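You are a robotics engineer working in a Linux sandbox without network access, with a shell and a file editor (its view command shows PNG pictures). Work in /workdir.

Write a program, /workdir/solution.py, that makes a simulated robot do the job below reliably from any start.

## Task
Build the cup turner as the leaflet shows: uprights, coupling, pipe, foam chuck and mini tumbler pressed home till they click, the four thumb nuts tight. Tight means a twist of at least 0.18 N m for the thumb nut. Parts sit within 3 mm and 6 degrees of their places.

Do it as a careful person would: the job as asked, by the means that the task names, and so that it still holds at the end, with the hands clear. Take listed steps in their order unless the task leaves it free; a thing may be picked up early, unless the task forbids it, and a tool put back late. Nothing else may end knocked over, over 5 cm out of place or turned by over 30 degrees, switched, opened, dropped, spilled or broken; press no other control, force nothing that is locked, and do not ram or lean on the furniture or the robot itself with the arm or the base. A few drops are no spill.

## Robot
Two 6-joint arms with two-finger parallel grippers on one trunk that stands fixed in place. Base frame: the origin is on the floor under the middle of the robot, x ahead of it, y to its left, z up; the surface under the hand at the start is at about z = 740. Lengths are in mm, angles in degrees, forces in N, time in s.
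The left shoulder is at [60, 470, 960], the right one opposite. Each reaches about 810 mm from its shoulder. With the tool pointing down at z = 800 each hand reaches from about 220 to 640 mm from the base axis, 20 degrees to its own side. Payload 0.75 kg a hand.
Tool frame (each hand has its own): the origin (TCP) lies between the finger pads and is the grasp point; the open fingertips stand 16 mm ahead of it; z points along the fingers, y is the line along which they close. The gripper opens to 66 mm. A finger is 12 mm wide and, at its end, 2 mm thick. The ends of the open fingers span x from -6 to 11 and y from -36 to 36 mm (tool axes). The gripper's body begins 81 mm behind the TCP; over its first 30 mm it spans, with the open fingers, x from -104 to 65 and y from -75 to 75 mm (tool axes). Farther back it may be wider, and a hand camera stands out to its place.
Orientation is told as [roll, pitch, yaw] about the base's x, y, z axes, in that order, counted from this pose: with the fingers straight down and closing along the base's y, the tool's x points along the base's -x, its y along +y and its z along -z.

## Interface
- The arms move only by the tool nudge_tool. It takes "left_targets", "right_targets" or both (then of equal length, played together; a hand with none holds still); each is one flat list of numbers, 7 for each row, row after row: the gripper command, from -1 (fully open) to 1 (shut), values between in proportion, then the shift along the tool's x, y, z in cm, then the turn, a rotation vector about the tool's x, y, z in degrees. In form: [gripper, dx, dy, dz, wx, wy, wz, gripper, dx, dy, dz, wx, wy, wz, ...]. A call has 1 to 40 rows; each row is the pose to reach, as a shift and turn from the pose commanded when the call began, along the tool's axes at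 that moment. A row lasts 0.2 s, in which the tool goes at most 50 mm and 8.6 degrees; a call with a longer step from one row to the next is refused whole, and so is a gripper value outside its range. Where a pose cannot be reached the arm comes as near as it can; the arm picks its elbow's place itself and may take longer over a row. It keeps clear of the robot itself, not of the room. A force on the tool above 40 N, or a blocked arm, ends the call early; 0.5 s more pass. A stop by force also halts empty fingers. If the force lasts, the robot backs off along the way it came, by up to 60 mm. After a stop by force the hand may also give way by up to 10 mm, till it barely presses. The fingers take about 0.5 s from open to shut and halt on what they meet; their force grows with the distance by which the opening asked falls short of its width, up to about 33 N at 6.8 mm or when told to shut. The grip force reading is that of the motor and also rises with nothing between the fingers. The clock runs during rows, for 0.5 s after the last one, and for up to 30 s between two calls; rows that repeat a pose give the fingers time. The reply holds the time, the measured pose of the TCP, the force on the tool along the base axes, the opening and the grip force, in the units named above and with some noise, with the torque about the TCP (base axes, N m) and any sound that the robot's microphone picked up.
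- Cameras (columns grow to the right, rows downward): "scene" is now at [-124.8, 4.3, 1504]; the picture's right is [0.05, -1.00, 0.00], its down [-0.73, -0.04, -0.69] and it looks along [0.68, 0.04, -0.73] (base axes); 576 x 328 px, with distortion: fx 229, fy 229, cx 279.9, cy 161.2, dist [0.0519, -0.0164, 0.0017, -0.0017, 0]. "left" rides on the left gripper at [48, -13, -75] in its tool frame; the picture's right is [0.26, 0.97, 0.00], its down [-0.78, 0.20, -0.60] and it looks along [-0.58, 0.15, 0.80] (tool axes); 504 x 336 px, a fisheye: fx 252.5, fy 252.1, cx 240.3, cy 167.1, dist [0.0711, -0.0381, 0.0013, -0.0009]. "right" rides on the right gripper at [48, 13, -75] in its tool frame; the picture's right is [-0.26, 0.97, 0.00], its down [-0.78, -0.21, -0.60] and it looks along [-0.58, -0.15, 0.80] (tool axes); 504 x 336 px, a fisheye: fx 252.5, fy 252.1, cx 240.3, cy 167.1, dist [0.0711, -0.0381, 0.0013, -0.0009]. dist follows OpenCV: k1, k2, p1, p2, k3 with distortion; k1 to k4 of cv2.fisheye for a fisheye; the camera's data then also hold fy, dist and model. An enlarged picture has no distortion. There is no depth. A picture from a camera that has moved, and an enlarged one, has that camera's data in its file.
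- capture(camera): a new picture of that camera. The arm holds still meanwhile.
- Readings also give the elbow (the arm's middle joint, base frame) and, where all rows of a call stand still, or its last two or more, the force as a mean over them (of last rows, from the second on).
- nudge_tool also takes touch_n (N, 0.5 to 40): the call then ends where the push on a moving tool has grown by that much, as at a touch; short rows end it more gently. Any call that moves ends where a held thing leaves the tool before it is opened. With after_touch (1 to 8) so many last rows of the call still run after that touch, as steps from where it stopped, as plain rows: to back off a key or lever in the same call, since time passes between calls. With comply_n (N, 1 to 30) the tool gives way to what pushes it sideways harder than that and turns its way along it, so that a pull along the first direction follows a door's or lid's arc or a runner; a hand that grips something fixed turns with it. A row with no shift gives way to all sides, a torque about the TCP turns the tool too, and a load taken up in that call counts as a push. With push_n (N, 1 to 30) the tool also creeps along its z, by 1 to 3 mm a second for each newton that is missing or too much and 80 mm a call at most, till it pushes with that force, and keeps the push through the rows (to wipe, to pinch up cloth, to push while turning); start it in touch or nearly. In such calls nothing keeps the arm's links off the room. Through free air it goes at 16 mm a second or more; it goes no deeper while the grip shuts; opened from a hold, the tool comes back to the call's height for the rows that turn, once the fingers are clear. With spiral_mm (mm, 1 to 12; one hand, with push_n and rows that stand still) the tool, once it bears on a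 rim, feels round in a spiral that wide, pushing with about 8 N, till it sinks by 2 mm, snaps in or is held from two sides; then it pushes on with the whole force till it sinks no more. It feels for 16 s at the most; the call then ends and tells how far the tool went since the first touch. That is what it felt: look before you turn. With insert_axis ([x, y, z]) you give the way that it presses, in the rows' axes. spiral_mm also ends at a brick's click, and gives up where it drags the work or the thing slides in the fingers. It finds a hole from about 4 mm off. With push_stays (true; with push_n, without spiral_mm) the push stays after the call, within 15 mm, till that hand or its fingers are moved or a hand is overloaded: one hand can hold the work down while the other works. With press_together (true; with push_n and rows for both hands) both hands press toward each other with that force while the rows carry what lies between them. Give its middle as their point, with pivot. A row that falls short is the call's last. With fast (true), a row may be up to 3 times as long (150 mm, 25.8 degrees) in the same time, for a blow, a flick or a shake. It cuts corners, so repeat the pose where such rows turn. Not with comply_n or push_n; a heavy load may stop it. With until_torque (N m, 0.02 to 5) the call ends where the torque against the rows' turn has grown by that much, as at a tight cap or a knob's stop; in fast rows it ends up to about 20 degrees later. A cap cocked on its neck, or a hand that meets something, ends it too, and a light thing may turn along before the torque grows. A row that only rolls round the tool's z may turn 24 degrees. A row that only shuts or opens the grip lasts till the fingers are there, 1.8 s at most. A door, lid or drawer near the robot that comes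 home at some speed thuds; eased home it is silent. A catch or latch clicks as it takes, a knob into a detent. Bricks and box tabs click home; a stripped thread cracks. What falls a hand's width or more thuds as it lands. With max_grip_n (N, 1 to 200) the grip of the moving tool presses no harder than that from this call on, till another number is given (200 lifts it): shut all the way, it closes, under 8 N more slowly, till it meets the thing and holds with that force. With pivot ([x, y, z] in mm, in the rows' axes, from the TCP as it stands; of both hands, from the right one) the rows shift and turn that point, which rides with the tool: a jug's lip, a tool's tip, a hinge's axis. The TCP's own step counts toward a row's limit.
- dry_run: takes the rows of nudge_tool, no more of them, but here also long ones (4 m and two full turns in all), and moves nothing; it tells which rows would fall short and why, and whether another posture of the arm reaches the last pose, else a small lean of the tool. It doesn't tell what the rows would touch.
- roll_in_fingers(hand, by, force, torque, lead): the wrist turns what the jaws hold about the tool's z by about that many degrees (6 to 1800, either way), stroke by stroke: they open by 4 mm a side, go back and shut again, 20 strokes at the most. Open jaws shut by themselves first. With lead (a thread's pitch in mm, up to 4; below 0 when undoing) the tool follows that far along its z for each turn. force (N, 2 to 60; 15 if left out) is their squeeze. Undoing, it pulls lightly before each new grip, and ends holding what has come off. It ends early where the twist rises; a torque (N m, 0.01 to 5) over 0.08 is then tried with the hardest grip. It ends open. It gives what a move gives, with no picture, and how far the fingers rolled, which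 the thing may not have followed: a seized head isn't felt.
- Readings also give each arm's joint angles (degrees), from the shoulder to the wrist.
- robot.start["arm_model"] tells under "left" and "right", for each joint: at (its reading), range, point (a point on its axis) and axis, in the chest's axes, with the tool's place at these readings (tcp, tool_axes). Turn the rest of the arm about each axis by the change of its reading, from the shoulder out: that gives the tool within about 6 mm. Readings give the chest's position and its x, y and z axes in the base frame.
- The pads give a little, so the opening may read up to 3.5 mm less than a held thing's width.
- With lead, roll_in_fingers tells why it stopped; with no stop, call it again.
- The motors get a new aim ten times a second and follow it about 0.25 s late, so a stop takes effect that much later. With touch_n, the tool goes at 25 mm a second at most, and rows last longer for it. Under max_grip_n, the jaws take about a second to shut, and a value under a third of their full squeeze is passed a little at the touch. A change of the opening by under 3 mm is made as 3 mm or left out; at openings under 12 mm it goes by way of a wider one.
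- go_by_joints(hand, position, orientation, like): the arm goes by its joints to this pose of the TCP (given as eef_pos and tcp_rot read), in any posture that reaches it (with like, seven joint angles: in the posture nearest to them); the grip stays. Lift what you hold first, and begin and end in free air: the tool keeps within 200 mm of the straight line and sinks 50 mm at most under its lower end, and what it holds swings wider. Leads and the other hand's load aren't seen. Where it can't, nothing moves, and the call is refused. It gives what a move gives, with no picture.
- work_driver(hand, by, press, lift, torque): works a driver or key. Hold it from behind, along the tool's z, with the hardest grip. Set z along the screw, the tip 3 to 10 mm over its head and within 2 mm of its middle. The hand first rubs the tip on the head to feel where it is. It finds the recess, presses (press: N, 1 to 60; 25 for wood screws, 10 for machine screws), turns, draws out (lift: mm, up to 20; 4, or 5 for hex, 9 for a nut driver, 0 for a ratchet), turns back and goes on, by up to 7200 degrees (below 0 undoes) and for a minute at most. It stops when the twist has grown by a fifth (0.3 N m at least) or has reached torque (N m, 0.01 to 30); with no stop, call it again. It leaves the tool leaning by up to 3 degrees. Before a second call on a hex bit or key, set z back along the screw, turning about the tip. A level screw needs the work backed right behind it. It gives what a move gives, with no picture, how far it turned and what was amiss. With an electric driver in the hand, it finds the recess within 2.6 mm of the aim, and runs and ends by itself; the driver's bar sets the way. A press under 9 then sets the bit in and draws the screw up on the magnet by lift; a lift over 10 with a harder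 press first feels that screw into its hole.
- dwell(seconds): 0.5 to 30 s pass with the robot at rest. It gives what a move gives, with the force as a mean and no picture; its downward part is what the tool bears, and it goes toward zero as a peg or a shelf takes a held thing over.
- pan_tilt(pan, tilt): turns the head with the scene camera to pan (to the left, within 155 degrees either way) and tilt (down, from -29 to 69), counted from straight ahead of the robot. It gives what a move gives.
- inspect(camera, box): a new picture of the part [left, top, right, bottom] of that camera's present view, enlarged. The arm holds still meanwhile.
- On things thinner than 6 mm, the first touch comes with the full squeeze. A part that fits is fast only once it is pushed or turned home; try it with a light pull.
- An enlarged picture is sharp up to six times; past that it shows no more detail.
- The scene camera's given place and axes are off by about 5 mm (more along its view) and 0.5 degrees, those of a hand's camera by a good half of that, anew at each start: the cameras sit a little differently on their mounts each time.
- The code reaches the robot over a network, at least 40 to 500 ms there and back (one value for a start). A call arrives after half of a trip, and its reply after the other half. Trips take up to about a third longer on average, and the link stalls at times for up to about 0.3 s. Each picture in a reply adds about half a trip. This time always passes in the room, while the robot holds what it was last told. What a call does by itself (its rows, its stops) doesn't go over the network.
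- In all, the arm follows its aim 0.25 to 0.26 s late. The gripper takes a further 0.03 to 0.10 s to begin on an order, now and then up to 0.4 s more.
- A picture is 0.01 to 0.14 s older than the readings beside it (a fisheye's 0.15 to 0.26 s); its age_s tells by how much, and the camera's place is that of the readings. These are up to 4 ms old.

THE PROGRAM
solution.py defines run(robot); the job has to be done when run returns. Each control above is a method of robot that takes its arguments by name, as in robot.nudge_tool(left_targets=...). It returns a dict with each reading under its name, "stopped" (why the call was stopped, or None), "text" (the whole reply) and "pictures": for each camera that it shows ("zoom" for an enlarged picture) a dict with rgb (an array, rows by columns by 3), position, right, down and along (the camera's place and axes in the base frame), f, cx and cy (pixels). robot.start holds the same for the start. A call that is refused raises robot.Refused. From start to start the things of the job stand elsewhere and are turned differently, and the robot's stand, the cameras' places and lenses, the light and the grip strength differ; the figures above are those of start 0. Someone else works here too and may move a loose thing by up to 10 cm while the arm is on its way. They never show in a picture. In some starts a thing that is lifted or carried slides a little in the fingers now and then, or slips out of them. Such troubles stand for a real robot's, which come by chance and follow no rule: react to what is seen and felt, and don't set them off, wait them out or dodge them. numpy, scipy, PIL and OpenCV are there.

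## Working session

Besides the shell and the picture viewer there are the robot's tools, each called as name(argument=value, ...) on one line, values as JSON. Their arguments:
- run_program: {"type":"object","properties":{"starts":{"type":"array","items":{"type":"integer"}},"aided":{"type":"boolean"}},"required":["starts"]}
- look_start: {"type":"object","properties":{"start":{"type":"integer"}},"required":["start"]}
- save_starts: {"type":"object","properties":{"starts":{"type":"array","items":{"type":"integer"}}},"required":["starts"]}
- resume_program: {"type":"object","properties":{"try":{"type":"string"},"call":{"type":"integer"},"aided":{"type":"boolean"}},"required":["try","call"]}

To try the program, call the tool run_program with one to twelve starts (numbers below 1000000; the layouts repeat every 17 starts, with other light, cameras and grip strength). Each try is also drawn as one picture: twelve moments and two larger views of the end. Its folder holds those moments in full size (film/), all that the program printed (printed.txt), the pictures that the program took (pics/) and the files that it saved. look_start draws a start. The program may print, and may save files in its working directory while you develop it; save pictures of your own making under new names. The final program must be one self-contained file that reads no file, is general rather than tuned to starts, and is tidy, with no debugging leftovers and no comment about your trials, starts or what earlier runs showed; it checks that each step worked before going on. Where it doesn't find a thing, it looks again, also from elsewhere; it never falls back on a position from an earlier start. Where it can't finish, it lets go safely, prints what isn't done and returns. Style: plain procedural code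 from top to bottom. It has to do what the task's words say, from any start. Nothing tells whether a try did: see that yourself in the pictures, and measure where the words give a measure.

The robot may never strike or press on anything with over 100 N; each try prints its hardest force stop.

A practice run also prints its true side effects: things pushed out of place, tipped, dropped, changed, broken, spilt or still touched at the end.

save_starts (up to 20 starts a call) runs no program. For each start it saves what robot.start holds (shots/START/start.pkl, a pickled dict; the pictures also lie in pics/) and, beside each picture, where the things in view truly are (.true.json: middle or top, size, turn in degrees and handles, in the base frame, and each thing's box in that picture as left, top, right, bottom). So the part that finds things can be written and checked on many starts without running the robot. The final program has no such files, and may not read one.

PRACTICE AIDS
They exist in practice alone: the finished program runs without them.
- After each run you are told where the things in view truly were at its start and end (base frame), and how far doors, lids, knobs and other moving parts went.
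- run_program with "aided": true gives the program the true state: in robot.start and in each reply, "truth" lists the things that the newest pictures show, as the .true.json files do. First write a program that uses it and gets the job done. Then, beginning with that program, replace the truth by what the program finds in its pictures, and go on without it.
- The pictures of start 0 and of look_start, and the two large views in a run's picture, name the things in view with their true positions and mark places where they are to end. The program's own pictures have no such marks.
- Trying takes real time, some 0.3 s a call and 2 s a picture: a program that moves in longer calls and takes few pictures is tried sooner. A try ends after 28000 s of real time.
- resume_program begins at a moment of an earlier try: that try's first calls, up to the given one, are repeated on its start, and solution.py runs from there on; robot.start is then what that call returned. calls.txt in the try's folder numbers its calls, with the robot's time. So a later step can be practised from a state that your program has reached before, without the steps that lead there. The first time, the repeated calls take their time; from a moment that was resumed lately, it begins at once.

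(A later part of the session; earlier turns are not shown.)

```bash
cd /workdir; wc -l src/*.py; cat src/e_arms.py src/f_paths.py
```

```text
   112 src/a_head.py
   155 src/b_solids.py
   125 src/c_parts.py
   140 src/d_vision.py
   222 src/e_arms.py
   146 src/f_paths.py
   263 src/g_look.py
   166 src/h_survey.py
   197 src/i_grips.py
   205 src/j_handle.py
   118 src/k_base.py
   258 src/l_fit.py
   106 src/m_run.py
  2213 total


# ---------------------------------------------------------------- the arms

SHOULDERS = {"left": np.array([60.0, 470, 960]), "right": np.array([60.0, -470, 960])}
UPPER_ARM, FOREARM, HAND = np.array([60.0, 0, 300]), 300.0, 199.8
JOINT_LOW, JOINT_HIGH = np.array([-130, -80, 24, -140, 16, -164]), np.array([130, 63, 165, 140, 119, 164])
STIFFNESS = np.array([2.5, 6, 8, 1.4, 2, 0.27])                  # N m for a degree
JOINT_SCATTER = np.array([0.08, 0.15, 0.12, 0.1, 0.12, 0.12])
FLANGE, DOWN = spin(Y, 90), np.diag([-1.0, 1, -1])


def arm_poses(hand, q):
    """The tool's pose, the elbow and the wrist for one set of joint angles or many."""
    R = spin(Z, q[..., 0]) @ spin(Y, q[..., 1])
    elbow = SHOULDERS[hand] + R @ UPPER_ARM
    R = R @ spin(Y, q[..., 2] - 90)
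    wrist = elbow + FOREARM * R[..., 0]
    R = R @ spin(X, q[..., 3]) @ spin(Y, q[..., 4]) @ spin(X, q[..., 5]) @ FLANGE
    return pose(R, wrist + HAND * R[..., 2]), elbow, wrist


def joints_for(hand, T):
    """Joint angles for one tool pose or many; beyond reach the arm is stretched toward it."""
    x, y, z = (T[..., :3, 3] - HAND * T[..., :3, 2] - SHOULDERS[hand]).T
    out, upper = np.hypot(x, y), norm(UPPER_ARM)
    span = np.hypot(out, z)
    rise = np.arctan2(z, out) + np.arccos(np.clip((upper ** 2 + span ** 2 - FOREARM ** 2) / (2 * upper * span), -1, 1))
    waist = np.degrees(np.arctan2(y, x))
    shoulder = np.degrees(np.arctan2(UPPER_ARM[2], UPPER_ARM[0]) - rise)
    dip = np.degrees(np.arctan2(upper * np.sin(rise) - z, out - upper * np.cos(rise)))
    M = spin(Y, -dip) @ spin(Z, -waist) @ T[..., :3, :3] @ FLANGE.T
    wrist = np.degrees([np.arctan2(M[..., 1, 0], -M[..., 2, 0]), np.arccos(np.clip(M[..., 0, 0], -1, 1)),
                        np.arctan2(M[..., 0, 1], M[..., 0, 2])])
    return np.stack([waist, shoulder, dip - shoulder + 90, *wrist], -1)


def joint_room(q):
    """Degrees left to the nearest joint limit."""
    return np.minimum(q - JOINT_LOW, JOINT_HIGH - q).min(-1)


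def friction_band(hand, q):
    """A joint comes to rest in a band beside its aim: the band's middle and half its width."""
    T, elbow, wrist = arm_poses(hand, q)
    lever = 0.83 * elbow + 1.02 * wrist + 0.4 * T[..., :3, 3] - 2.25 * SHOULDERS[hand]
    load = 9.81e-3 * (lever * spin(Z, q[..., 0])[..., 0]).sum(-1)[..., None] * np.eye(6)[1]
    return [0, 0.23, 0.34, 0, 0, 0] + 0.142 * load, arms[hand]["friction"] + 0.099 * load


def read_pose(reply, hand):
    return pose(Rotation.from_euler("xyz", reply[hand + "_tcp_rot"], degrees=True).as_matrix() @ DOWN, reply[hand + "_eef_pos"])


def joints(hand):
    """The true joint angles: the readings and their calibrated offsets."""
    return arms[hand]["read"] + arms[hand]["offsets"]


def tool_pose(hand):
    return arm_poses(hand, joints(hand))[0]


def listen(reply):
    """Counts the clicks of parts that go home and the pops of parts that come out again."""
    for line in reply["text"].splitlines():
        if line.startswith("heard"):
            world["clicks"] += line.count("snap") + line.count("click")
            world["pops"] += line.count("pop")
    return reply


def take_readings(reply):
    listen(reply)
    for hand, arm in arms.items():
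        arm.update(read=joints_for(hand, read_pose(reply, hand)), opening=reply[hand + "_gripper_width"],
                   squeeze=reply[hand + "_grip_force"], twist=read_pose(reply, hand)[:3, 2] @ reply[hand + "_wrist_torque"],
                   force=np.array(reply.get(hand + "_mean force", reply[hand + "_force"])))
        if arm["held"]:
            put(arm["held"], tool_pose(hand) @ arm["held"]["in hand"])
    return reply


def resting_aim(hand, q):
    """The aim at which the joints stay at q and press on nothing."""
    return q - arms[hand]["offsets"] - friction_band(hand, q)[0]


def forget_aim(hand):
    """After the robot has moved by itself, its aim is taken to lie in the middle of the friction band."""
    arms[hand].update(aim=resting_aim(hand, joints(hand)), trust=0.0)


def send(aims):
    """Runs rows of joint aims for one hand or both. The last aim of the shorter list is held."""
    count = max(len(rows) for rows in aims.values())
    aims = {hand: np.vstack([arms[hand]["aim"], rows] + [rows[-1]] * (count - len(rows))) for hand, rows in aims.items()}
    tools = [arm_poses(hand, rows)[0] for hand, rows in aims.items()]
    steps = np.array([to_vector(inverse(T[:-1]) @ T[1:]) for T in tools])
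    splits = np.maximum(norm(steps[..., :3]) / 47, norm(steps[..., 3:]) / 8.2).max(0).astype(int) + 1
    places = np.concatenate([k + np.arange(1, n + 1) / n for k, n in enumerate(splits)])
    for chunk in np.array_split(places, np.ceil(len(places) / 40)):
        targets, ends = {}, {}
        for hand, rows in aims.items():
            q = np.array([np.interp(chunk, np.arange(count + 1), column) for column in rows.T]).T
            v = to_vector(inverse(arm_poses(hand, arms[hand]["aim"])[0]) @ arm_poses(hand, q)[0])
            targets[hand + "_targets"] = np.c_[np.full(len(q), arms[hand]["grip"]), v[:, :3] / 10, v[:, 3:]].ravel().tolist()
            ends[hand] = q[-1]
        reply = take_readings(world["robot"].nudge_tool(**targets))
        for hand in aims:
            arms[hand].update(aim=ends[hand], trust=arms[hand]["trust"] * (hand + " hand out of reach" not in reply["text"]))
        if reply["stopped"]:
            for hand in aims:
                forget_aim(hand)
            raise Setback(f"the move was stopped: {reply['stopped']}")
    return reply


def paced(hand, path, speed):
    """Rows along a path of joint angles, at up to speed mm/s and gentle at both ends."""
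    T = arm_poses(hand, path)[0]
    steps = to_vector(inverse(T[:-1]) @ T[1:])
    turns = np.maximum(norm(steps[:, 3:]), 0.7 * np.abs(np.diff(path, axis=0)).max(1))
    rows = np.r_[0, np.cumsum(np.maximum(norm(steps[:, :3]) / (0.2 * speed), turns / min(7.5, speed / 12)) + 1e-6)]
    weights = np.r_[0.5, np.ones(int(rows[-1])), 0.5] if rows[-1] > 0.5 else np.ones(1)
    return np.array([np.interp(np.cumsum(weights) / weights.sum() * rows[-1], rows, column) for column in path.T]).T


def aims_for(hand, rows):
    """Aims that lead each joint through its friction to the wanted angles."""
    steps = np.diff(np.vstack([joints(hand), rows]), axis=0)
    way = np.sign(steps) * (np.abs(steps) > 0.035 / len(rows))
    return resting_aim(hand, rows) + way * friction_band(hand, rows)[1], way[-1]


def follow(hand, path, speed, free=True):
    """Moves along a path of joint angles. In free air it learns from where the joints end."""
    arm, rows = arms[hand], paced(hand, path, speed)
    aims, way = aims_for(hand, rows)
    send({hand: np.vstack([aims, aims[-1], resting_aim(hand, rows[-1])])})
    if free:
        miss = joints(hand) - rows[-1]
        arm["aim"] = arm["aim"] + miss * (1 - 0.7 * arm["trust"])
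        arm["friction"] = np.clip(arm["friction"] - 0.12 * arm["trust"] * way * np.clip(miss, -0.3, 0.3), 0.03, 0.8)
        arm["trust"] = min(arm["trust"] + 0.5, 1)


def straight_line(hand, start, end):
    step = step_between(start, end, np.zeros(3))
    shares = np.linspace(0, 1, int(max(norm(step[:3]) / 8, norm(step[3:]) / 3)) + 2)
    return joints_for(hand, moved(start, start[:3, 3], shares[:, None] * step))


def glide(hand, target, speed=100, free=True):
    path = straight_line(hand, tool_pose(hand), target)
    if joint_room(path).min() < min(-7, joint_room(path[0]) - 1) or np.abs(np.diff(path, axis=0)).max() > 25:
        raise Setback("the arm can't go there in a straight line")
    follow(hand, path, speed, free)


def joint_rates(hand, point):
    """The step of a point of the tool for a degree of each joint, as columns."""
    T = arm_poses(hand, joints(hand) + 0.01 * np.r_[np.zeros((1, 6)), np.eye(6)])[0]
    return np.array([step_between(T[0], turned, point) for turned in T[1:]]).T / 0.01


def settle(hand, target, point, way, across=0.5, along=1.2):
    """Brings a point of the tool to its place within tolerances across and along a way.
    Every joint that moves adds an error of its own, so the last corrections use as few joints as will do."""
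    weights = np.diag([1 / across] * 3 + [1 / 1.0] * 3)
    weights[:3, :3] -= np.outer(way, way) * (1 / across - 1 / along)
    for attempt in range(9):
        miss = step_between(tool_pose(hand), target, point)
        if norm(weights @ miss) < 1 + 0.1 * attempt:
            return
        if norm(miss[:3]) > 5 or norm(miss[3:]) > 3:
            if attempt > 1:
                raise Setback("something is in the hand's way")
            glide(hand, target, 70)
            continue
        rates, choices = weights @ joint_rates(hand, point), []
        for used in list(itertools.product((0, 1), repeat=6))[1:]:
            change = np.linalg.solve((rates * used).T @ (rates * used) + np.eye(6), (rates * used).T @ weights @ miss)
            choices.append((np.hypot(norm(weights @ miss - rates @ change), np.linalg.norm(rates * used * JOINT_SCATTER)), change))
        follow(hand, joints(hand) + np.outer([0, 1], min(choices, key=lambda choice: choice[0])[1]), 60)


def strain(hand, point, force):
    """How far the joints' aims must lead for a point of the tool to push with a force."""
    return np.degrees(joint_rates(hand, point)[:3].T @ force) / 1000 / STIFFNESS


def push_aim(hand, point, force):
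    """The aim at which a point of the tool pushes with a force from where it is."""
    lead = strain(hand, point, force)
    return resting_aim(hand, joints(hand)) + lead + friction_band(hand, joints(hand))[1] * np.clip(lead / 0.2, -1, 1)


def stay(hand, relaxed=False):
    """Holds still while the fingers move or the strain is taken off. No harm can come of that, so a stop is only a delay."""
    for _ in range(3):
        with contextlib.suppress(Setback):
            send({hand: [resting_aim(hand, joints(hand)) if relaxed else arms[hand]["aim"]] * 2})
            return


def roll(hand, by, opening, step=23, **options):
    """Sets the fingers and turns the last joint alone; tells whether the turn was stopped."""
    arm = arms[hand]
    arm["grip"] = 1 - opening / 33
    rows = [(arm["grip"], 0, 0, 0, 0, 0, angle) for angle in np.linspace(0, by, int(abs(by) / step) + 2)]
    reply = take_readings(world["robot"].nudge_tool(**{hand + "_targets": np.ravel(rows).tolist()}, **options))
    arm["aim"][5] += by
    if reply["stopped"]:
        forget_aim(hand)
    return bool(reply["stopped"])


def set_opening(hand, opening):
    """Opens the fingers to a width; 0 shuts them with their whole force."""
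    arms[hand]["grip"] = float(np.clip(1 - opening / 33, -1, 1))
    stay(hand)


# ---------------------------------------------------------------- keeping clear

def gripper_balls():
    """Balls that fill the gripper: x, y, z, radius, and how far y follows the opening."""
    balls = []
    for back, s, k in itertools.product((1.3, 4, 8, 13, 19, 26, 34, 44, 56, 70), SIDES, (-1, 0, 1)):
        radius = 1.2 + 0.16 * back
        balls.append((FINGER_X + k * (3.7 + 0.2 * back), s * (0.1 + 0.1 * back + radius), FINGER_TIP - back, radius, s / 2))
    balls += [(x, y, -86, 16, 0) for x in (-9, 15) for y in np.linspace(-63, 63, 7)]
    balls += [(x, y, z, 18, 0) for x in (-97, -72, -47) for y in (-11, 11) for z in (-101, -123)]
    balls += [(50, y, -80, 18, 0) for y in (-13, 13)] + [(-8, 0, -115, 38, 0), (0, 0, -160, 40, 0), (0, 0, -200, 42, 0)]
    return np.array(balls)


GRIPPER = gripper_balls()
TRUNK_FRONT, TRUNK_TOP = 143.0, 883.0


def spread_points(points, count):
    """Some of the points, as far apart as can be."""
    chosen, gaps = [], norm(points - points.mean(0)) + 1e3
    for _ in range(count):
        chosen.append(points[gaps.argmax()])
        gaps = np.minimum(gaps, norm(points - chosen[-1]))
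    return np.array(chosen)


SKINS = {kind: spread_points(np.r_[model["points"], model["hull"]], 70) for kind, model in MODELS.items()}


def gripper_points(opening):
    return GRIPPER[:, :3] + np.outer(GRIPPER[:, 4], Y) * opening


def arm_balls(hand, q, opening, held=None):
    """Centres and radii of balls for the gripper, the forearm and what is held, for rows of joint angles."""
    T, elbow, wrist = arm_poses(hand, q)
    load = apply(held["in hand"], SKINS[held["kind"]]) if held else np.zeros((0, 3))
    forearm = wrist[:, None] + np.linspace(0.15, 1, 7)[:, None] * (elbow - wrist)[:, None]
    return (np.concatenate([apply(T, gripper_points(opening)), forearm, apply(T, load)], 1),
            np.r_[GRIPPER[:, 3], np.full(7, 40), np.zeros(len(load))])


def standing_things(*but):
    """The things whose places are known and that no hand holds."""
    left_out = [*but, *(arm["held"] for arm in arms.values())]
    return [thing for thing in world["things"] if thing["pose"] is not None and not any(thing is other for other in left_out)]


def middle_of(thing):
    return apply(thing["pose"], MODELS[thing["kind"]]["middle"])


def gaps(centres, radii, things, horizon=25, room=True):
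    """How far each ball is from the things and, with room, from the table, the wall and the robot's trunk, up to a horizon."""
    radii = np.broadcast_to(radii, centres.shape[:-1])
    x, y, z = np.moveaxis(centres, -1, 0)
    trunk = np.hypot(np.maximum(x - TRUNK_FRONT, 0), np.maximum(z - TRUNK_TOP, 0))
    gap = np.minimum(np.min([z - world["table"], world["wall"] - y, trunk], 0) - radii + 1e3 * (not room), horizon)
    for thing in things:
        model = MODELS[thing["kind"]]
        local = apply(inverse(thing["pose"]), centres)
        near = (np.abs(local - model["middle"]) - (model["high"] - model["middle"])).max(-1) < radii + horizon
        if near.any():
            gap[near] = np.minimum(gap[near], distance(model, local[near]) - radii[near])
    return gap


def other(hand):
    return HANDS[hand == "left"]


def arm_gaps(hand, q, opening, things, held=None, horizon=25, beside=None):
    """The gaps of an arm's balls, for rows of joint angles. beside is the other arm's posture, if not its present one."""
    centres, radii = arm_balls(hand, q, opening, held)
    posture, load = joints(other(hand)) if beside is None else beside, arms[other(hand)]["held"]
    if load:
        things = things + [dict(load, pose=arm_poses(other(hand), posture)[0] @ load["in hand"])]
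    gap = gaps(centres, radii, things, horizon)
    (others,), their_radii = arm_balls(other(hand), posture[None], arms[other(hand)]["opening"])
    for centre, radius in zip(others[their_radii > 6], their_radii[their_radii > 6]):
        if norm(centres[:, 0] - centre).min() < 620:
            gap = np.minimum(gap, norm(centres - centre) - radii - radius)
    return gap


def raised(hand, q, height):
    """Joint angles like q, with the tool at some height at least, and drawn in as far as that needs."""
    T, _, wrist = arm_poses(hand, q)
    lift = max(height - T[2, 3], 0) * Z
    arm = wrist + lift - SHOULDERS[hand]
    surplus = max(norm(arm[:2]) - np.sqrt(max(595 ** 2 - arm[2] ** 2, 0)), 0)
    return np.clip(joints_for(hand, shift(lift - surplus * unit(arm * [1, 1, 0])) @ T), JOINT_LOW, JOINT_HIGH)


def through(corners):
    legs = [np.linspace(a, b, int(np.abs((b - a) * [1, 1, 1, 0.4, 0.4, 0.25]).max() / 1.2) + 2)[1:] for a, b in itertools.pairwise(corners)]
    return np.vstack([corners[0], *legs])


def travel(hand, target, margin=18):
    """Goes to a pose by the shortest of some routes that keeps clear of everything."""
    arm, here, there = arms[hand], joints(hand), joints_for(hand, target)
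    routes = [[here, there]]
    for height in np.arange(min(tool_pose(hand)[2, 3], target[2, 3]) + 35, 1130, 45):
        up, down = raised(hand, here, height), raised(hand, there, height)
        routes += [[here, up, there], [here, down, there], [here, up, down, there]]
    paths = sorted((through(route) for route in routes), key=lambda path: len(paced(hand, path, 230)))
    best = (-np.inf, None)
    for path in paths:
        gap = arm_gaps(hand, path, arm["opening"], standing_things(), arm["held"], margin + 5)
        covered = np.r_[0, np.cumsum(norm(np.diff(arm_poses(hand, path)[0][:, :3, 3], axis=0)))][:, None]
        wanted = np.minimum(gap[0].min() + 0.2 * covered, gap[-1].min() + 0.2 * (covered[-1] - covered))
        best = max(best, ((gap - np.minimum(wanted, margin)).min(), path), key=lambda entry: entry[0])
        if best[0] > -0.5:
            break
    if best[0] < -0.6 * margin:
        raise Setback("no clear way was found")
    follow(hand, best[1], 230)


def park(hand):
    """Draws a hand back to where it hides nothing; with a load it stays low and over the table."""
    x, z = (world["front"] + 60, 980) if arms[hand]["held"] else (220, 1100)
    target = pose(DOWN, [x, 0.85 * SHOULDERS[hand][1], z])
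    if norm(tool_pose(hand)[:3, 3] - target[:3, 3]) > 40:
        travel(hand, target)


def leaning_tools(leans=(0, 15, 30, 45), rolls=range(0, 360, 30)):
    """Orientations of a tool that points down or leans to any side."""
    tilts = [spin([np.cos(a), np.sin(a), 0], lean) for lean in leans for a in np.radians(range(0, 360, 45) if lean else [0])]
    return pose(np.array([tilt @ spin(Z, roll) @ DOWN for tilt in tilts for roll in rolls]))


def viewpoints(hand, point, away, margin=35):
    """Clear tool poses, and their joint angles, from which the hand's camera sees a point above its fingers."""
    eye = arms[hand]["mount"]
    T = shift(point) @ leaning_tools() @ shift(-apply(eye, away * unit(np.array([0, -0.22, 1]))))
    q = joints_for(hand, T)
    keep = joint_room(q) > 4
    T, q = T[keep], q[keep]
    keep = arm_gaps(hand, q, arms[hand]["opening"], standing_things(), arms[hand]["held"], margin + 1).min(1, initial=99) > margin
    return T[keep], q[keep]
```

```bash
cd /workdir; cat src/g_look.py src/h_survey.py
```

```text
# ---------------------------------------------------------------- finding things

# Colours against the table's: log red / green, log blue / green and log brightness, as middle and spread.
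WOOD, PLAIN = ((0.28, -0.23, -0.2), (0.13, 0.13, 0.5)), (0.11, 0.06)
COLOURS = {
    "leaflet": ((*PLAIN, 0.3), (0.06, 0.06, 0.15)), "base": ((0.2, -0.14, 0.1), (0.08, 0.11, 0.3)),
    "left tray": ((0.09, 0.1, -0.55), (0.05, 0.05, 0.22)), "right tray": ((0.09, 0.1, -0.55), (0.05, 0.05, 0.22)),
    "motor upright": WOOD, "pipe upright": WOOD, "motor clamp": WOOD, "pipe clamp": WOOD,
    "cord peg": ((0.33, 0.03, -0.75), (0.14, 0.09, 0.35)), "drip pan": ((-0.26, 0.55, -0.4), (0.17, 0.2, 0.5)),
    "motor": ((0.07, 0, -0.45), (0.07, 0.07, 0.42)), "washer": ((*PLAIN, 0.1), (0.05, 0.05, 0.3)),
    "thumb nut": ((0.85, 0.08, -0.4), (0.33, 0.16, 0.5)), "coupling": ((0.33, -0.35, -0.55), (0.13, 0.22, 0.4)),
    "pipe": ((*PLAIN, 0.2), (0.05, 0.05, 0.25)), "foam chuck": ((-0.22, -0.68, -0.3), (0.17, 0.25, 0.5)),
    "tumbler": ((0.5, 0.31, -0.1), (0.26, 0.16, 0.45)), "table": ((0, 0, -0.1), (0.05, 0.06, 0.4)),
}


NO_FIT = dict(score=0.0, surprise=0.0)


def shades(rgb):
    level = np.log(rgb + 8)
    return np.stack([level[..., 0] - level[..., 1], level[..., 2] - level[..., 1], level.mean(-1)], -1)


def likeness(view, kind):
    """How much each pixel has the colour of a kind of thing."""
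    middle, spread = COLOURS[kind]
    return np.exp(-0.5 * norm((shades(view["rgb"]) - world["table shade"][view["name"]] - middle) / spread) ** 3 / 1.7).astype(np.float32)


def snap(camera, points):
    """A view of the part of a camera's picture that holds the points."""
    lens = world["lenses"][camera]
    eye = world["scene"] if camera == "scene" else tool_pose(camera) @ arms[camera]["mount"]
    local = apply(inverse(eye), points)
    angle = np.radians(np.minimum(angle_between(local, Z), 60))[:, None]
    pixels = unit(local[:, :2]) * lens["f"] * (np.tan(angle) if camera == "scene" else angle * (1 + 0.05 * angle ** 2))
    size = np.array(lens["rgb"].shape[1::-1])
    low, high = (np.clip(corner + [lens["cx"], lens["cy"]], 0, size) for corner in (pixels.min(0), pixels.max(0)))
    shape = size / size[1] if camera == "scene" else np.ones(2)
    half = shape * np.clip(((high - low) / shape).max() / 2 + 3, size[1] / 11, size[1] / 2)
    centre = np.clip((low + high) / 2, half, size - half)
    reply = listen(world["robot"].inspect(camera=camera, box=[int(v) for v in np.r_[centre - half, centre + half]]))
    return dict(prepare(reply["pictures"]["zoom"], eye), name=camera)


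def around(point, radius):
    return point + radius * np.r_[np.eye(3), -np.eye(3)]


def outline_of(model, T, slack):
    return np.vstack([around(point, slack) for point in apply(T, model["corners"])])


def aimed_at(view, *targets):
    """The view with what may stand between the camera and its targets: the grippers and the other things."""
    covers = []
    for hand in HANDS:
        if hand == view["name"] or in_view(view, PALM, tool_pose(hand)) or in_view(view, FINGERS[0], tool_pose(hand)):
            covers += [(fingers(arms[hand]["opening"]), tool_pose(hand), 0.8)] + [(PALM, tool_pose(hand), 3)] * (hand != view["name"])
    for thing in world["things"]:
        if thing["pose"] is not None and not any(thing is target for target in targets) and in_view(view, MODELS[thing["kind"]], thing["pose"]):
            covers.append((MODELS[thing["kind"]], thing["pose"], -0.9))
    return dict(view, covers=covers)


def in_view(view, model, T):
    pixels = project(view, apply(T, model["corners"]))
    return np.all(pixels.max(0) > 0) and np.all(pixels.min(0) < view["size"])


def shade_around(view, thing):
    """The table's shades in a ring round a thing."""
    ring = apply(thing["pose"], np.c_[arc((0, 0), 1, 0, 357, 120) * (MODELS[thing["kind"]]["high"][:2] * 1.2 + 30), np.zeros(120)])
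    for model, place, _ in aimed_at(view)["covers"]:
        ring = ring[~hidden_by(model, place, ring, view["camera"][:3, 3], 2)]
    pixels = project(view, ring)
    column, row = pixels[in_picture(view, pixels)].astype(int).T
    return shades(view["rgb"][row, column])


def silhouette(view, model, T):
    mask = np.zeros(view["size"][::-1], np.uint8)
    pixels = np.clip(project(view, apply(T, model["hull"])), -3000, 3000)
    return cv2.fillConvexPoly(mask, cv2.convexHull(np.round(pixels).astype(np.int32)), 1)


def fit_near(views, model, T, doubt):
    """The best fit of a model that is within its doubt of pose T."""
    reach, middle, starts = 2.5 * np.sqrt(np.linalg.eigvalsh(doubt[:3, :3])[-1]), apply(T, model["middle"]), [T]
    for view in views:
        steps = np.random.default_rng(0).multivariate_normal(np.zeros(6), doubt, 12)
        sight = middle - view["camera"][:3, 3]
        steps[:, :3] = np.outer(steps[:, :3] @ unit(sight), unit(sight))
        change = (np.radians(norm(steps[:, 3:])) + norm(steps[:, :3]) / norm(sight)).mean() * model["radius"] * view["f"] / norm(sight)
        tries = [T, *moved(T, middle, np.stack([steps, -steps])[:, :int(change / 1.5)].reshape(-1, 6))] if change > 3 else [T]
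        hits = [hit for guess in tries for hit in best_shifts(view, model, guess, reach, blur=2.5)]
        starts += [start for _, start in sorted(hits, key=lambda hit: -hit[0])[:4 // len(views)]]
    best = max((refine(views, model, T, doubt, start) for start in starts), key=merit)
    return max(best, refine(views, model, T, doubt, best["pose"], (6, 5, 4, 3, 2, 1.3, 1, 1)), key=merit)


def merit(fit):
    return fit["score"] - 0.004 * fit["surprise"] + 0.4 * fit.get("overlap", 0)


def mounted():
    return [thing for thing in world["things"] if "on base" in thing]


def model_of(thing):
    """A thing's model; that of the base takes in all that is on it."""
    if thing["kind"] != "base":
        return MODELS[thing["kind"]]
    return group([(MODELS["base"], np.eye(4))] + [(MODELS[part["kind"]], part["on base"]) for part in mounted()])


def put(thing, T):
    """Notes where a thing is, or with None that this is not known."""
    thing["pose"] = T
    for part in mounted() if thing["kind"] == "base" else []:
        part["pose"] = None if T is None else T @ part["on base"]


def rest_orientations(kind, step, rests):
    """The ways a kind of thing can lie, at headings some degrees apart."""
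    found = []
    for up in rests:
        turns = SYMMETRY.get(kind, 1) if up[:2] == (0, 0) else 1
        headings = np.arange(-30, 31, step) if kind == "leaflet" else np.arange(0, 360 / turns, step) if turns < ROUND else [0]
        found += [turn(Z, a) @ aligning(np.array(up, float), Z) for a in headings]
    return found


def let_down(kind, T, way):
    """Pose T, slid along a way till the thing lies on top of the build, or on the base, a tray or the table."""
    model = MODELS[kind]
    supports = [thing for thing in standing_things() if kind not in ("base", "leaflet", *TRAYS)]
    foot = np.r_[apply(T, model["middle"])[:2], apply(T, model["hull"])[:, 2].min()]
    offsets = np.outer(world["table"] + np.arange(150, -0.1, -0.5) - foot[2], way / way[2])
    build = [thing for thing in supports if "on base" in thing]
    met = offsets[gaps(foot + offsets, 0, build, 2, False) < 0]
    if len(met) and gaps(apply(T, SKINS[kind]) + met[0] + 1.5 * Z, 0, build, 2, False).min() > 0:
        return shift(met[0]) @ T
    grounds = [thing for thing in supports if thing["kind"] in ("base", *TRAYS)]
    touching = gaps(apply(T, SKINS[kind]) + offsets[-61:, None], 0, grounds, 2, False).min(1) < 0.1
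    return shift(offsets[touching.argmax() - 61 if touching.any() else -1]) @ T


def with_colour(fit, view, model, tint):
    """A fit, also judged by how well its outline parts the tinted pixels from the rest."""
    inside = silhouette(view, model, fit["pose"])
    rim = cv2.dilate(inside, np.ones((2 * int(0.1 * np.sqrt(inside.sum())) + 3,) * 2)) - inside
    within, without = ((tint * mask).sum() / (mask.sum() + 1) for mask in (inside, rim))
    return dict(fit, score=fit["score"] * min(1, 0.5 + 1.5 * within), overlap=within - without)


def search(view, thing, spot, reach, *fits):
    """The best fit of a thing lying in any way near a spot, or of the fits given. The best is also tried end for end."""
    kind, model, view, tint = thing["kind"], model_of(thing), aimed_at(view, thing), unexplained(view, thing)
    per_mm = view["f"] / apply(inverse(view["camera"]), spot)[2]
    tinted = dict(view, edges=view["edges"] * cv2.dilate(tint, np.ones((7, 7)))[..., None], blurred={}, covers=())
    step, blur = np.clip(600 / model["radius"], 5, 15), max(2, round(0.035 * model["radius"] * per_mm))
    hits, fits = [], [with_colour(fit, view, model, tint) for fit in fits]
    for R in rest_orientations(kind, step, RESTS[kind] + LEANS.get(kind, [])):
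        T = let_down(kind, shift(spot) @ R @ shift(-MODELS[kind]["middle"]), unit(spot - view["camera"][:3, 3]))
        hits += best_shifts(tinted, model, T, reach, 1, blur)
    tilt = np.clip(400 / model["radius"] - 2, 0.3, 12)
    starts = [T for _, T in sorted(hits, key=lambda hit: -hit[0])[:12]]
    for _ in range(2):
        for T in starts:
            T = let_down(kind, T, unit(apply(T, MODELS[kind]["middle"]) - view["camera"][:3, 3]))
            fit = refine([view], model, T, doubt_of((8, 8, 3), (tilt, tilt, step)), None, (7, 5, 4, 3, 2, 1.5, 1, 1))
            fits.append(with_colour(fit, view, model, tint))
        starts = [turn(Z, 180, apply(fit["pose"], MODELS[kind]["middle"])) @ fit["pose"] for fit in sorted(fits, key=merit)[-1:]]
    return max(fits, key=merit, default=NO_FIT)


def unexplained(view, thing):
    """Which pixels have a thing's colour and belong to nothing else of a like colour."""
    tint = likeness(view, thing["kind"])
    for s in SIDES if view["name"] in HANDS else ():
        finger = dict(hull=finger_section(s, 0) + finger_section(s, 72))
        tint *= 1 - silhouette(view, finger, tool_pose(view["name"]) @ shift(0, s * arms[view["name"]]["opening"] / 2, 0))
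    for known in standing_things(thing):
        (ours, our_spread), (theirs, their_spread) = COLOURS[thing["kind"]], COLOURS[known["kind"]]
        alike = norm(np.subtract(ours, theirs) / np.add(our_spread, their_spread)) < 1.5
        if known["kind"] not in TRAYS and (alike or "on base" not in known):
            mask = cv2.dilate(silhouette(view, MODELS[known["kind"]], known["pose"]), np.ones((3, 3)))
            tint[mask > 0] *= 0.5 if known["kind"] == "base" and thing["kind"] not in TRAYS else 0
    return tint


def table_views():
    """Views of the whole table. Their novelty is high near edges that were not there at the end of the survey."""
    views = [snap("scene", np.array([(x, y + s * 270, world["table"]) for x in (world["front"] + 20, world["front"] + 560) for s in SIDES]))
             for y in (440, 0, -440)]
    for view, earlier in zip(views, world["surveyed"]):
        fresh = (norm(view["edges"]) > 0.6) & (cv2.dilate(norm(earlier["edges"]), np.ones((5, 5))) < 0.3)
        view["novelty"] = 0.12 + np.minimum(15 * cv2.GaussianBlur(fresh.astype(np.float32), (0, 0), 4), 1)
    return views


def colour_spots(views, thing):
    """Places on the table where a thing's colour gathers, the likeliest first."""
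    model, cell = MODELS[thing["kind"]], 3.0
    grid = np.stack(np.meshgrid(np.arange(world["front"], 1150 if thing["kind"] == "leaflet" else world["front"] + 520, cell), np.arange(-1300, 0, cell) + world["wall"],
                                [world["table"] + (model["middle"][2] if len(RESTS[thing["kind"]]) == 1 else 15)], indexing="ij"), -1)[:, :, 0]
    tint = np.zeros(grid.shape[:2], np.float32)
    for view in views:
        pixels = project(view, grid)
        tint = np.maximum(tint, sample(unexplained(view, thing) * view.get("novelty", 1), pixels) * in_picture(view, pixels))
    width = 0.4 * model["radius"] / cell
    tint = cv2.GaussianBlur(tint, (0, 0), width) - 0.7 * cv2.GaussianBlur(tint, (0, 0), 3 * width)
    peaks = (tint >= cv2.dilate(tint, np.ones((2 * int(width) + 7,) * 2))) & (tint > 0.25 * tint.max())
    return grid[peaks][np.argsort(-tint[peaks])]


def misses_near(thing, point):
    """How often a thing was not there when a hand came for it near a point."""
    return sum(norm((point - miss)[:2]) < 25 for miss in thing["misses"])


def best_find(thing, views, first=()):
    """The best fit of a thing at some first spots, and at those that have its colour in some views."""
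    radius, best = MODELS[thing["kind"]]["radius"], NO_FIT
    for spot in [*first, *colour_spots(views, thing)[:6]]:
        fit = search(snap(views[0]["name"], around(spot, radius + 30)), thing, spot, 0.4 * radius + 15)
        if fit["score"]:
            fit["surprise"] += 40 * (misses_near(thing, apply(fit["pose"], MODELS[thing["kind"]]["middle"])) // 2)
        best = max(best, fit, key=merit)
        if merit(best) > 0.7:
            break
    return best


def hand_views(point):
    """Views from the free hands: of a point, and then of the rest of the table."""
    for place in [point, *([world["front"] + 170, y, world["table"]] for y in (130, -130, 400, -400))]:
        hand = HANDS[int(place[1] < 0)]
        T, q = viewpoints(hand, place, 330, 50)
        if len(T) and not arms[hand]["held"]:
            travel(hand, T[np.argmin(angle_between((T @ arms[hand]["mount"])[:, :3, 2], -Z) + np.abs(q - joints(hand)).max(1) / 10)], 40)
            yield snap(hand, around(place, 300))
            park(hand)


def find(thing, views, also=()):
    """Looks over the whole table for a thing; as long as it is in doubt, also in further views."""
    last = thing["pose"]
    put(thing, None)
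    best = best_find(thing, views, [] if last is None else [apply(let_down(thing["kind"], last, -Z), MODELS[thing["kind"]]["middle"])])
    for view in also if merit(best) < 0.5 else ():
        best = max(best, best_find(thing, [view]), key=merit)
        if merit(best) > 0.55:
            break
    if best["score"] < 0.3:
        put(thing, last)
        raise Lost(f"the {thing['kind']} was not found", thing)
    put(thing, best["pose"])
    thing.update(doubt=best["doubt"] + doubt_of((3, 3, 2), 1), sure=False, lost=False)


# ---------------------------------------------------------------- survey and calibration

def new_thing(kind, place=None):
    world["things"].append(dict(kind=kind, pose=place, doubt=doubt_of(8, 3), sure=True, lost=False, misses=[]))
    return world["things"][-1]


def the(kind):
    return next(thing for thing in world["things"] if thing["kind"] == kind)


def wake(robot):
    """Takes over the robot's data and draws both hands back."""
    pictures = robot.start["pictures"]
    world.update(robot=robot, lenses=pictures, table=740.0, front=200.0, wall=700.0, things=[], surveyed=[], clicks=0, pops=0)
    world["table shade"] = {}
    for hand in HANDS:
        arms[hand] = dict(offsets=np.zeros(6), friction=np.array([0.14, 0.24, 0.42, 0.15, 0.2, 0.2]), grip=-1.0, held=None, gripped=56,
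                          mount=inverse(read_pose(robot.start, hand)) @ camera_pose(pictures[hand]))
    take_readings(robot.start)
    for hand in HANDS:
        forget_aim(hand)
    for hand in HANDS:
        park(hand)
    take_readings(robot.pan_tilt(pan=0, tilt=50))
    world["scene"] = camera_pose(robot.capture(camera="scene")["pictures"]["scene"])


def survey_table():
    """Finds the table's colour and edges, the leaflet, the base and the trays."""
    views = table_views()
    shade = shades(views[1]["rgb"]).reshape(-1, 3)
    world["table shade"] = dict(scene=np.median(shade[shade[:, 0] < np.percentile(shade[:, 0], 35)], 0))
    grid = np.stack(np.meshgrid(np.arange(150, 600, 2.0), np.arange(-200, 200, 4.0), [world["table"]], indexing="ij"), -1)[:, :, 0]
    pixels = project(views[1], grid)
    bare = (sample(likeness(views[1], "table"), pixels) * in_picture(views[1], pixels)).mean(1)
    world["front"] = grid[np.argmax(cv2.blur(bare, (1, 9)) > 0.5 * bare.max()), 0, 0]
    find(new_thing("base"), views)
    find(new_thing("leaflet"), [snap("scene", around(np.array([800, 100, world["table"] + 100]), 450))])
    trays = [new_thing(kind) for kind in TRAYS]
    for tray, view in zip(trays, views[::2]):
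        find(tray, [view])
        if heading(tray["pose"]) > 0:
            tray["pose"] = tray["pose"] @ turn(Z, 180)
    world["wall"] = middle_of(trays[0])[1] + 340


LANDMARKS = ("base", *TRAYS)
SPREADS = np.r_[([0.8] * 3 + [2.5] * 3 + [2.5] * 3 + [0.3] * 3) * 2, [6] * 3, [0.5] * 3, [20, 20, 5] * 3, 1]


def adopt(x, given):
    """Takes x as the errors in what was given: joint readings, cameras' places, landmarks' places and the table's height."""
    for k, hand in enumerate(HANDS):
        arms[hand].update(offsets=x[12 * k:12 * k + 6], mount=given[hand] @ from_vector(x[12 * k + 6:12 * k + 12]))
    world.update(scene=given["scene"] @ from_vector(x[24:30]), table=given["table"] + x[-1])
    for kind, step in zip(LANDMARKS, x[30:39].reshape(3, 3)):
        the(kind)["pose"] = shift(*(given[kind][:2, 3] + step[:2]), world["table"]) @ turn(Z, heading(given[kind]) + step[2])


def expected_pose(sighting):
    """Where the calibration puts what was sighted, in the frame of its view."""
    camera = sighting["view"]["name"]
    tool = None if camera == "scene" else arm_poses(camera, sighting["read"] + arms[camera]["offsets"])[0]
    eye = world["scene"] if camera == "scene" else tool @ arms[camera]["mount"]
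    return sighting["view"]["camera"] @ inverse(eye) @ (tool if sighting["kind"] == "fingers" else the(sighting["kind"])["pose"])


def measure(sighting, doubt):
    expected = expected_pose(sighting)
    fit = fit_near([sighting["view"]], sighting["model"], expected, doubt)
    floor = doubt_of(0.1, 0.1) if sighting["kind"] == "fingers" else doubt_of(0.4, 0.12 if sighting["kind"] == "base" else 0.3)
    evidence = np.linalg.inv(fit["doubt"] + floor) * np.clip((fit["score"] - 0.3) / 0.4, 0.001, 1) ** 3
    sighting.update(pose=fit["pose"], score=fit["score"], weight=np.linalg.cholesky(evidence).T)


def adjust(x, given, sightings):
    """The errors that explain the sightings best; sightings that disagree with the rest count less."""
    def misfits(x):
        adopt(x, given)
        return np.array([s["weight"] @ step_between(s["pose"], expected_pose(s), s["model"]["middle"]) for s in sightings])

    miss = misfits(x)
    rates = np.stack([misfits(x + 0.01 * nudge) - miss for nudge in np.diag(SPREADS)], -1).reshape(-1, len(x)) / 0.01
    for tolerance in (300, 100, 30, 15, 8, 5, 4, 4):
        weight = np.repeat(1 / (1 + (norm(miss) / tolerance) ** 2), 6)
        x = x - SPREADS * np.linalg.solve(rates.T @ (rates * weight[:, None]) + np.eye(len(x)), rates.T @ (weight * miss.ravel()) + x / SPREADS)
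        miss = misfits(x)
    return x


def calibrate():
    """Looks at the fingers, the base and the trays from postures that differ as much as possible, and solves for the errors."""
    given = dict(scene=world["scene"], table=world["table"], **{hand: arms[hand]["mount"] for hand in HANDS},
                 **{kind: the(kind)["pose"] for kind in LANDMARKS})
    models = {kind: group([(MODELS[part], T) for part, T in [(kind, np.eye(4)), *TRAYS.get(kind, ())] if part != "thumb nut"]) for kind in LANDMARKS}
    x, sightings = np.zeros(len(SPREADS)), []
    for kind in LANDMARKS:
        view = snap("scene", outline_of(models[kind], the(kind)["pose"], 10))
        sightings.append(dict(view=view, kind=kind, model=models[kind]))
        measure(sightings[-1], doubt_of(8, 2))
    for hand in HANDS:
        postures, bare = [joints(hand)], []
        for kind, away in (("base", 330), ("base", 280), ("base", 330), ("base", 280), (hand + " tray", 380)):
            T, q = viewpoints(hand, middle_of(the(kind)), away, 70)
            novelty = norm((q[:, None] - postures) * [1, 1, 1, 1, 1, 0.3]).min(1) - 0.12 * np.abs(q - joints(hand)).max(1)
            travel(hand, T[np.argmax(novelty - 1e3 * (T[:, 2, 3] < world["table"] + 190))], 60)
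            postures.append(joints(hand))
            view = snap(hand, around(apply(tool_pose(hand) @ arms[hand]["mount"], 100 * Z), 80))
            sightings += [dict(view=view, read=arms[hand]["read"], kind="fingers", model=fingers(arms[hand]["opening"])),
                          dict(view=aimed_at(view, the(kind)), read=arms[hand]["read"], kind=kind, model=models[kind])]
            measure(sightings[-2], doubt_of(4, 0.4))
            measure(sightings[-1], doubt_of(18, 3.5) if len(postures) < 4 else doubt_of(9, 1.5))
            x = adjust(x, given, sightings)
            bare.append(shade_around(view, the(kind)))
        world["table shade"][hand] = np.median(np.vstack(bare), 0)
        park(hand)
    for sighting in sightings:
        if sighting["kind"] != "fingers":
            measure(sighting, doubt_of(4, 1))
    adjust(x, given, sightings)
    for kind in LANDMARKS:
        the(kind)["doubt"] = doubt_of((1, 1, 0.3), (0.1, 0.1, 0.3))


def survey_parts():
    """Checks each part's place on its tray, and looks over the table for those that are not there."""
    for tray, stock in TRAYS.items():
        parts = [new_thing(kind, the(tray)["pose"] @ place) for kind, place in stock]
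        view = snap("scene", np.vstack([apply(part["pose"], MODELS[part["kind"]]["corners"]) for part in parts + [the(tray)]]))
        for part in parts:
            model = MODELS[part["kind"]]
            fit = fit_near([aimed_at(view, part)], model, part["pose"], doubt_of((2, 2, 0.5), (0.5, 0.5, 2)))
            tint = likeness(view, part["kind"])[silhouette(view, model, fit["pose"]) > 0].mean()
            part.update(pose=fit["pose"], doubt=fit["doubt"] + doubt_of((2, 2, 0.3), (0.5, 0.5, 1)), sure=part["kind"] != "thumb nut",
                        lost=fit["score"] + 0.3 * min(tint, 0.5) < (0.23 if part["kind"] == "coupling" else 0.42))
    find_lost()
    world["surveyed"] = table_views()


def check_tray(tray):
    """Looks whether a tray has moved; what lies on it has moved along."""
    model, before = MODELS[tray["kind"]], tray["pose"]
    view = aimed_at(snap("scene", outline_of(model, before, 20)), tray)
    fit = fit_near([view], model, before, doubt_of((6, 6, 0.3), (0.1, 0.1, 2)))
    if fit["score"] < 0.3:
        fit = search(view, tray, middle_of(tray), 110, fit)
    after = min(level(fit["pose"]) @ symmetries(tray["kind"]), key=lambda T: abs(wrapped(heading(T) - heading(before))))
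    if fit["score"] > 0.3 and norm(step_between(before, after, np.zeros(3)) * [1, 1, 0, 0, 0, 2]) > 4:
        for thing in standing_things(*mounted()):
            if np.all(np.abs(apply(inverse(before), middle_of(thing))[:2]) < model["high"][:2]):
                thing["pose"] = after @ inverse(before) @ thing["pose"]


def find_lost():
    """Looks for the things that are lost, the largest first. Those that aren't found stay lost."""
    lost = sorted((thing for thing in world["things"] if thing["lost"]), key=lambda thing: -MODELS[thing["kind"]]["radius"])
    views = table_views() if lost else []
    for thing in lost:
        thing.pop("way out", None)
        with contextlib.suppress(Lost):
            find(thing, views, hand_views(middle_of(thing)))
        for hand in HANDS:
            park(hand)
```

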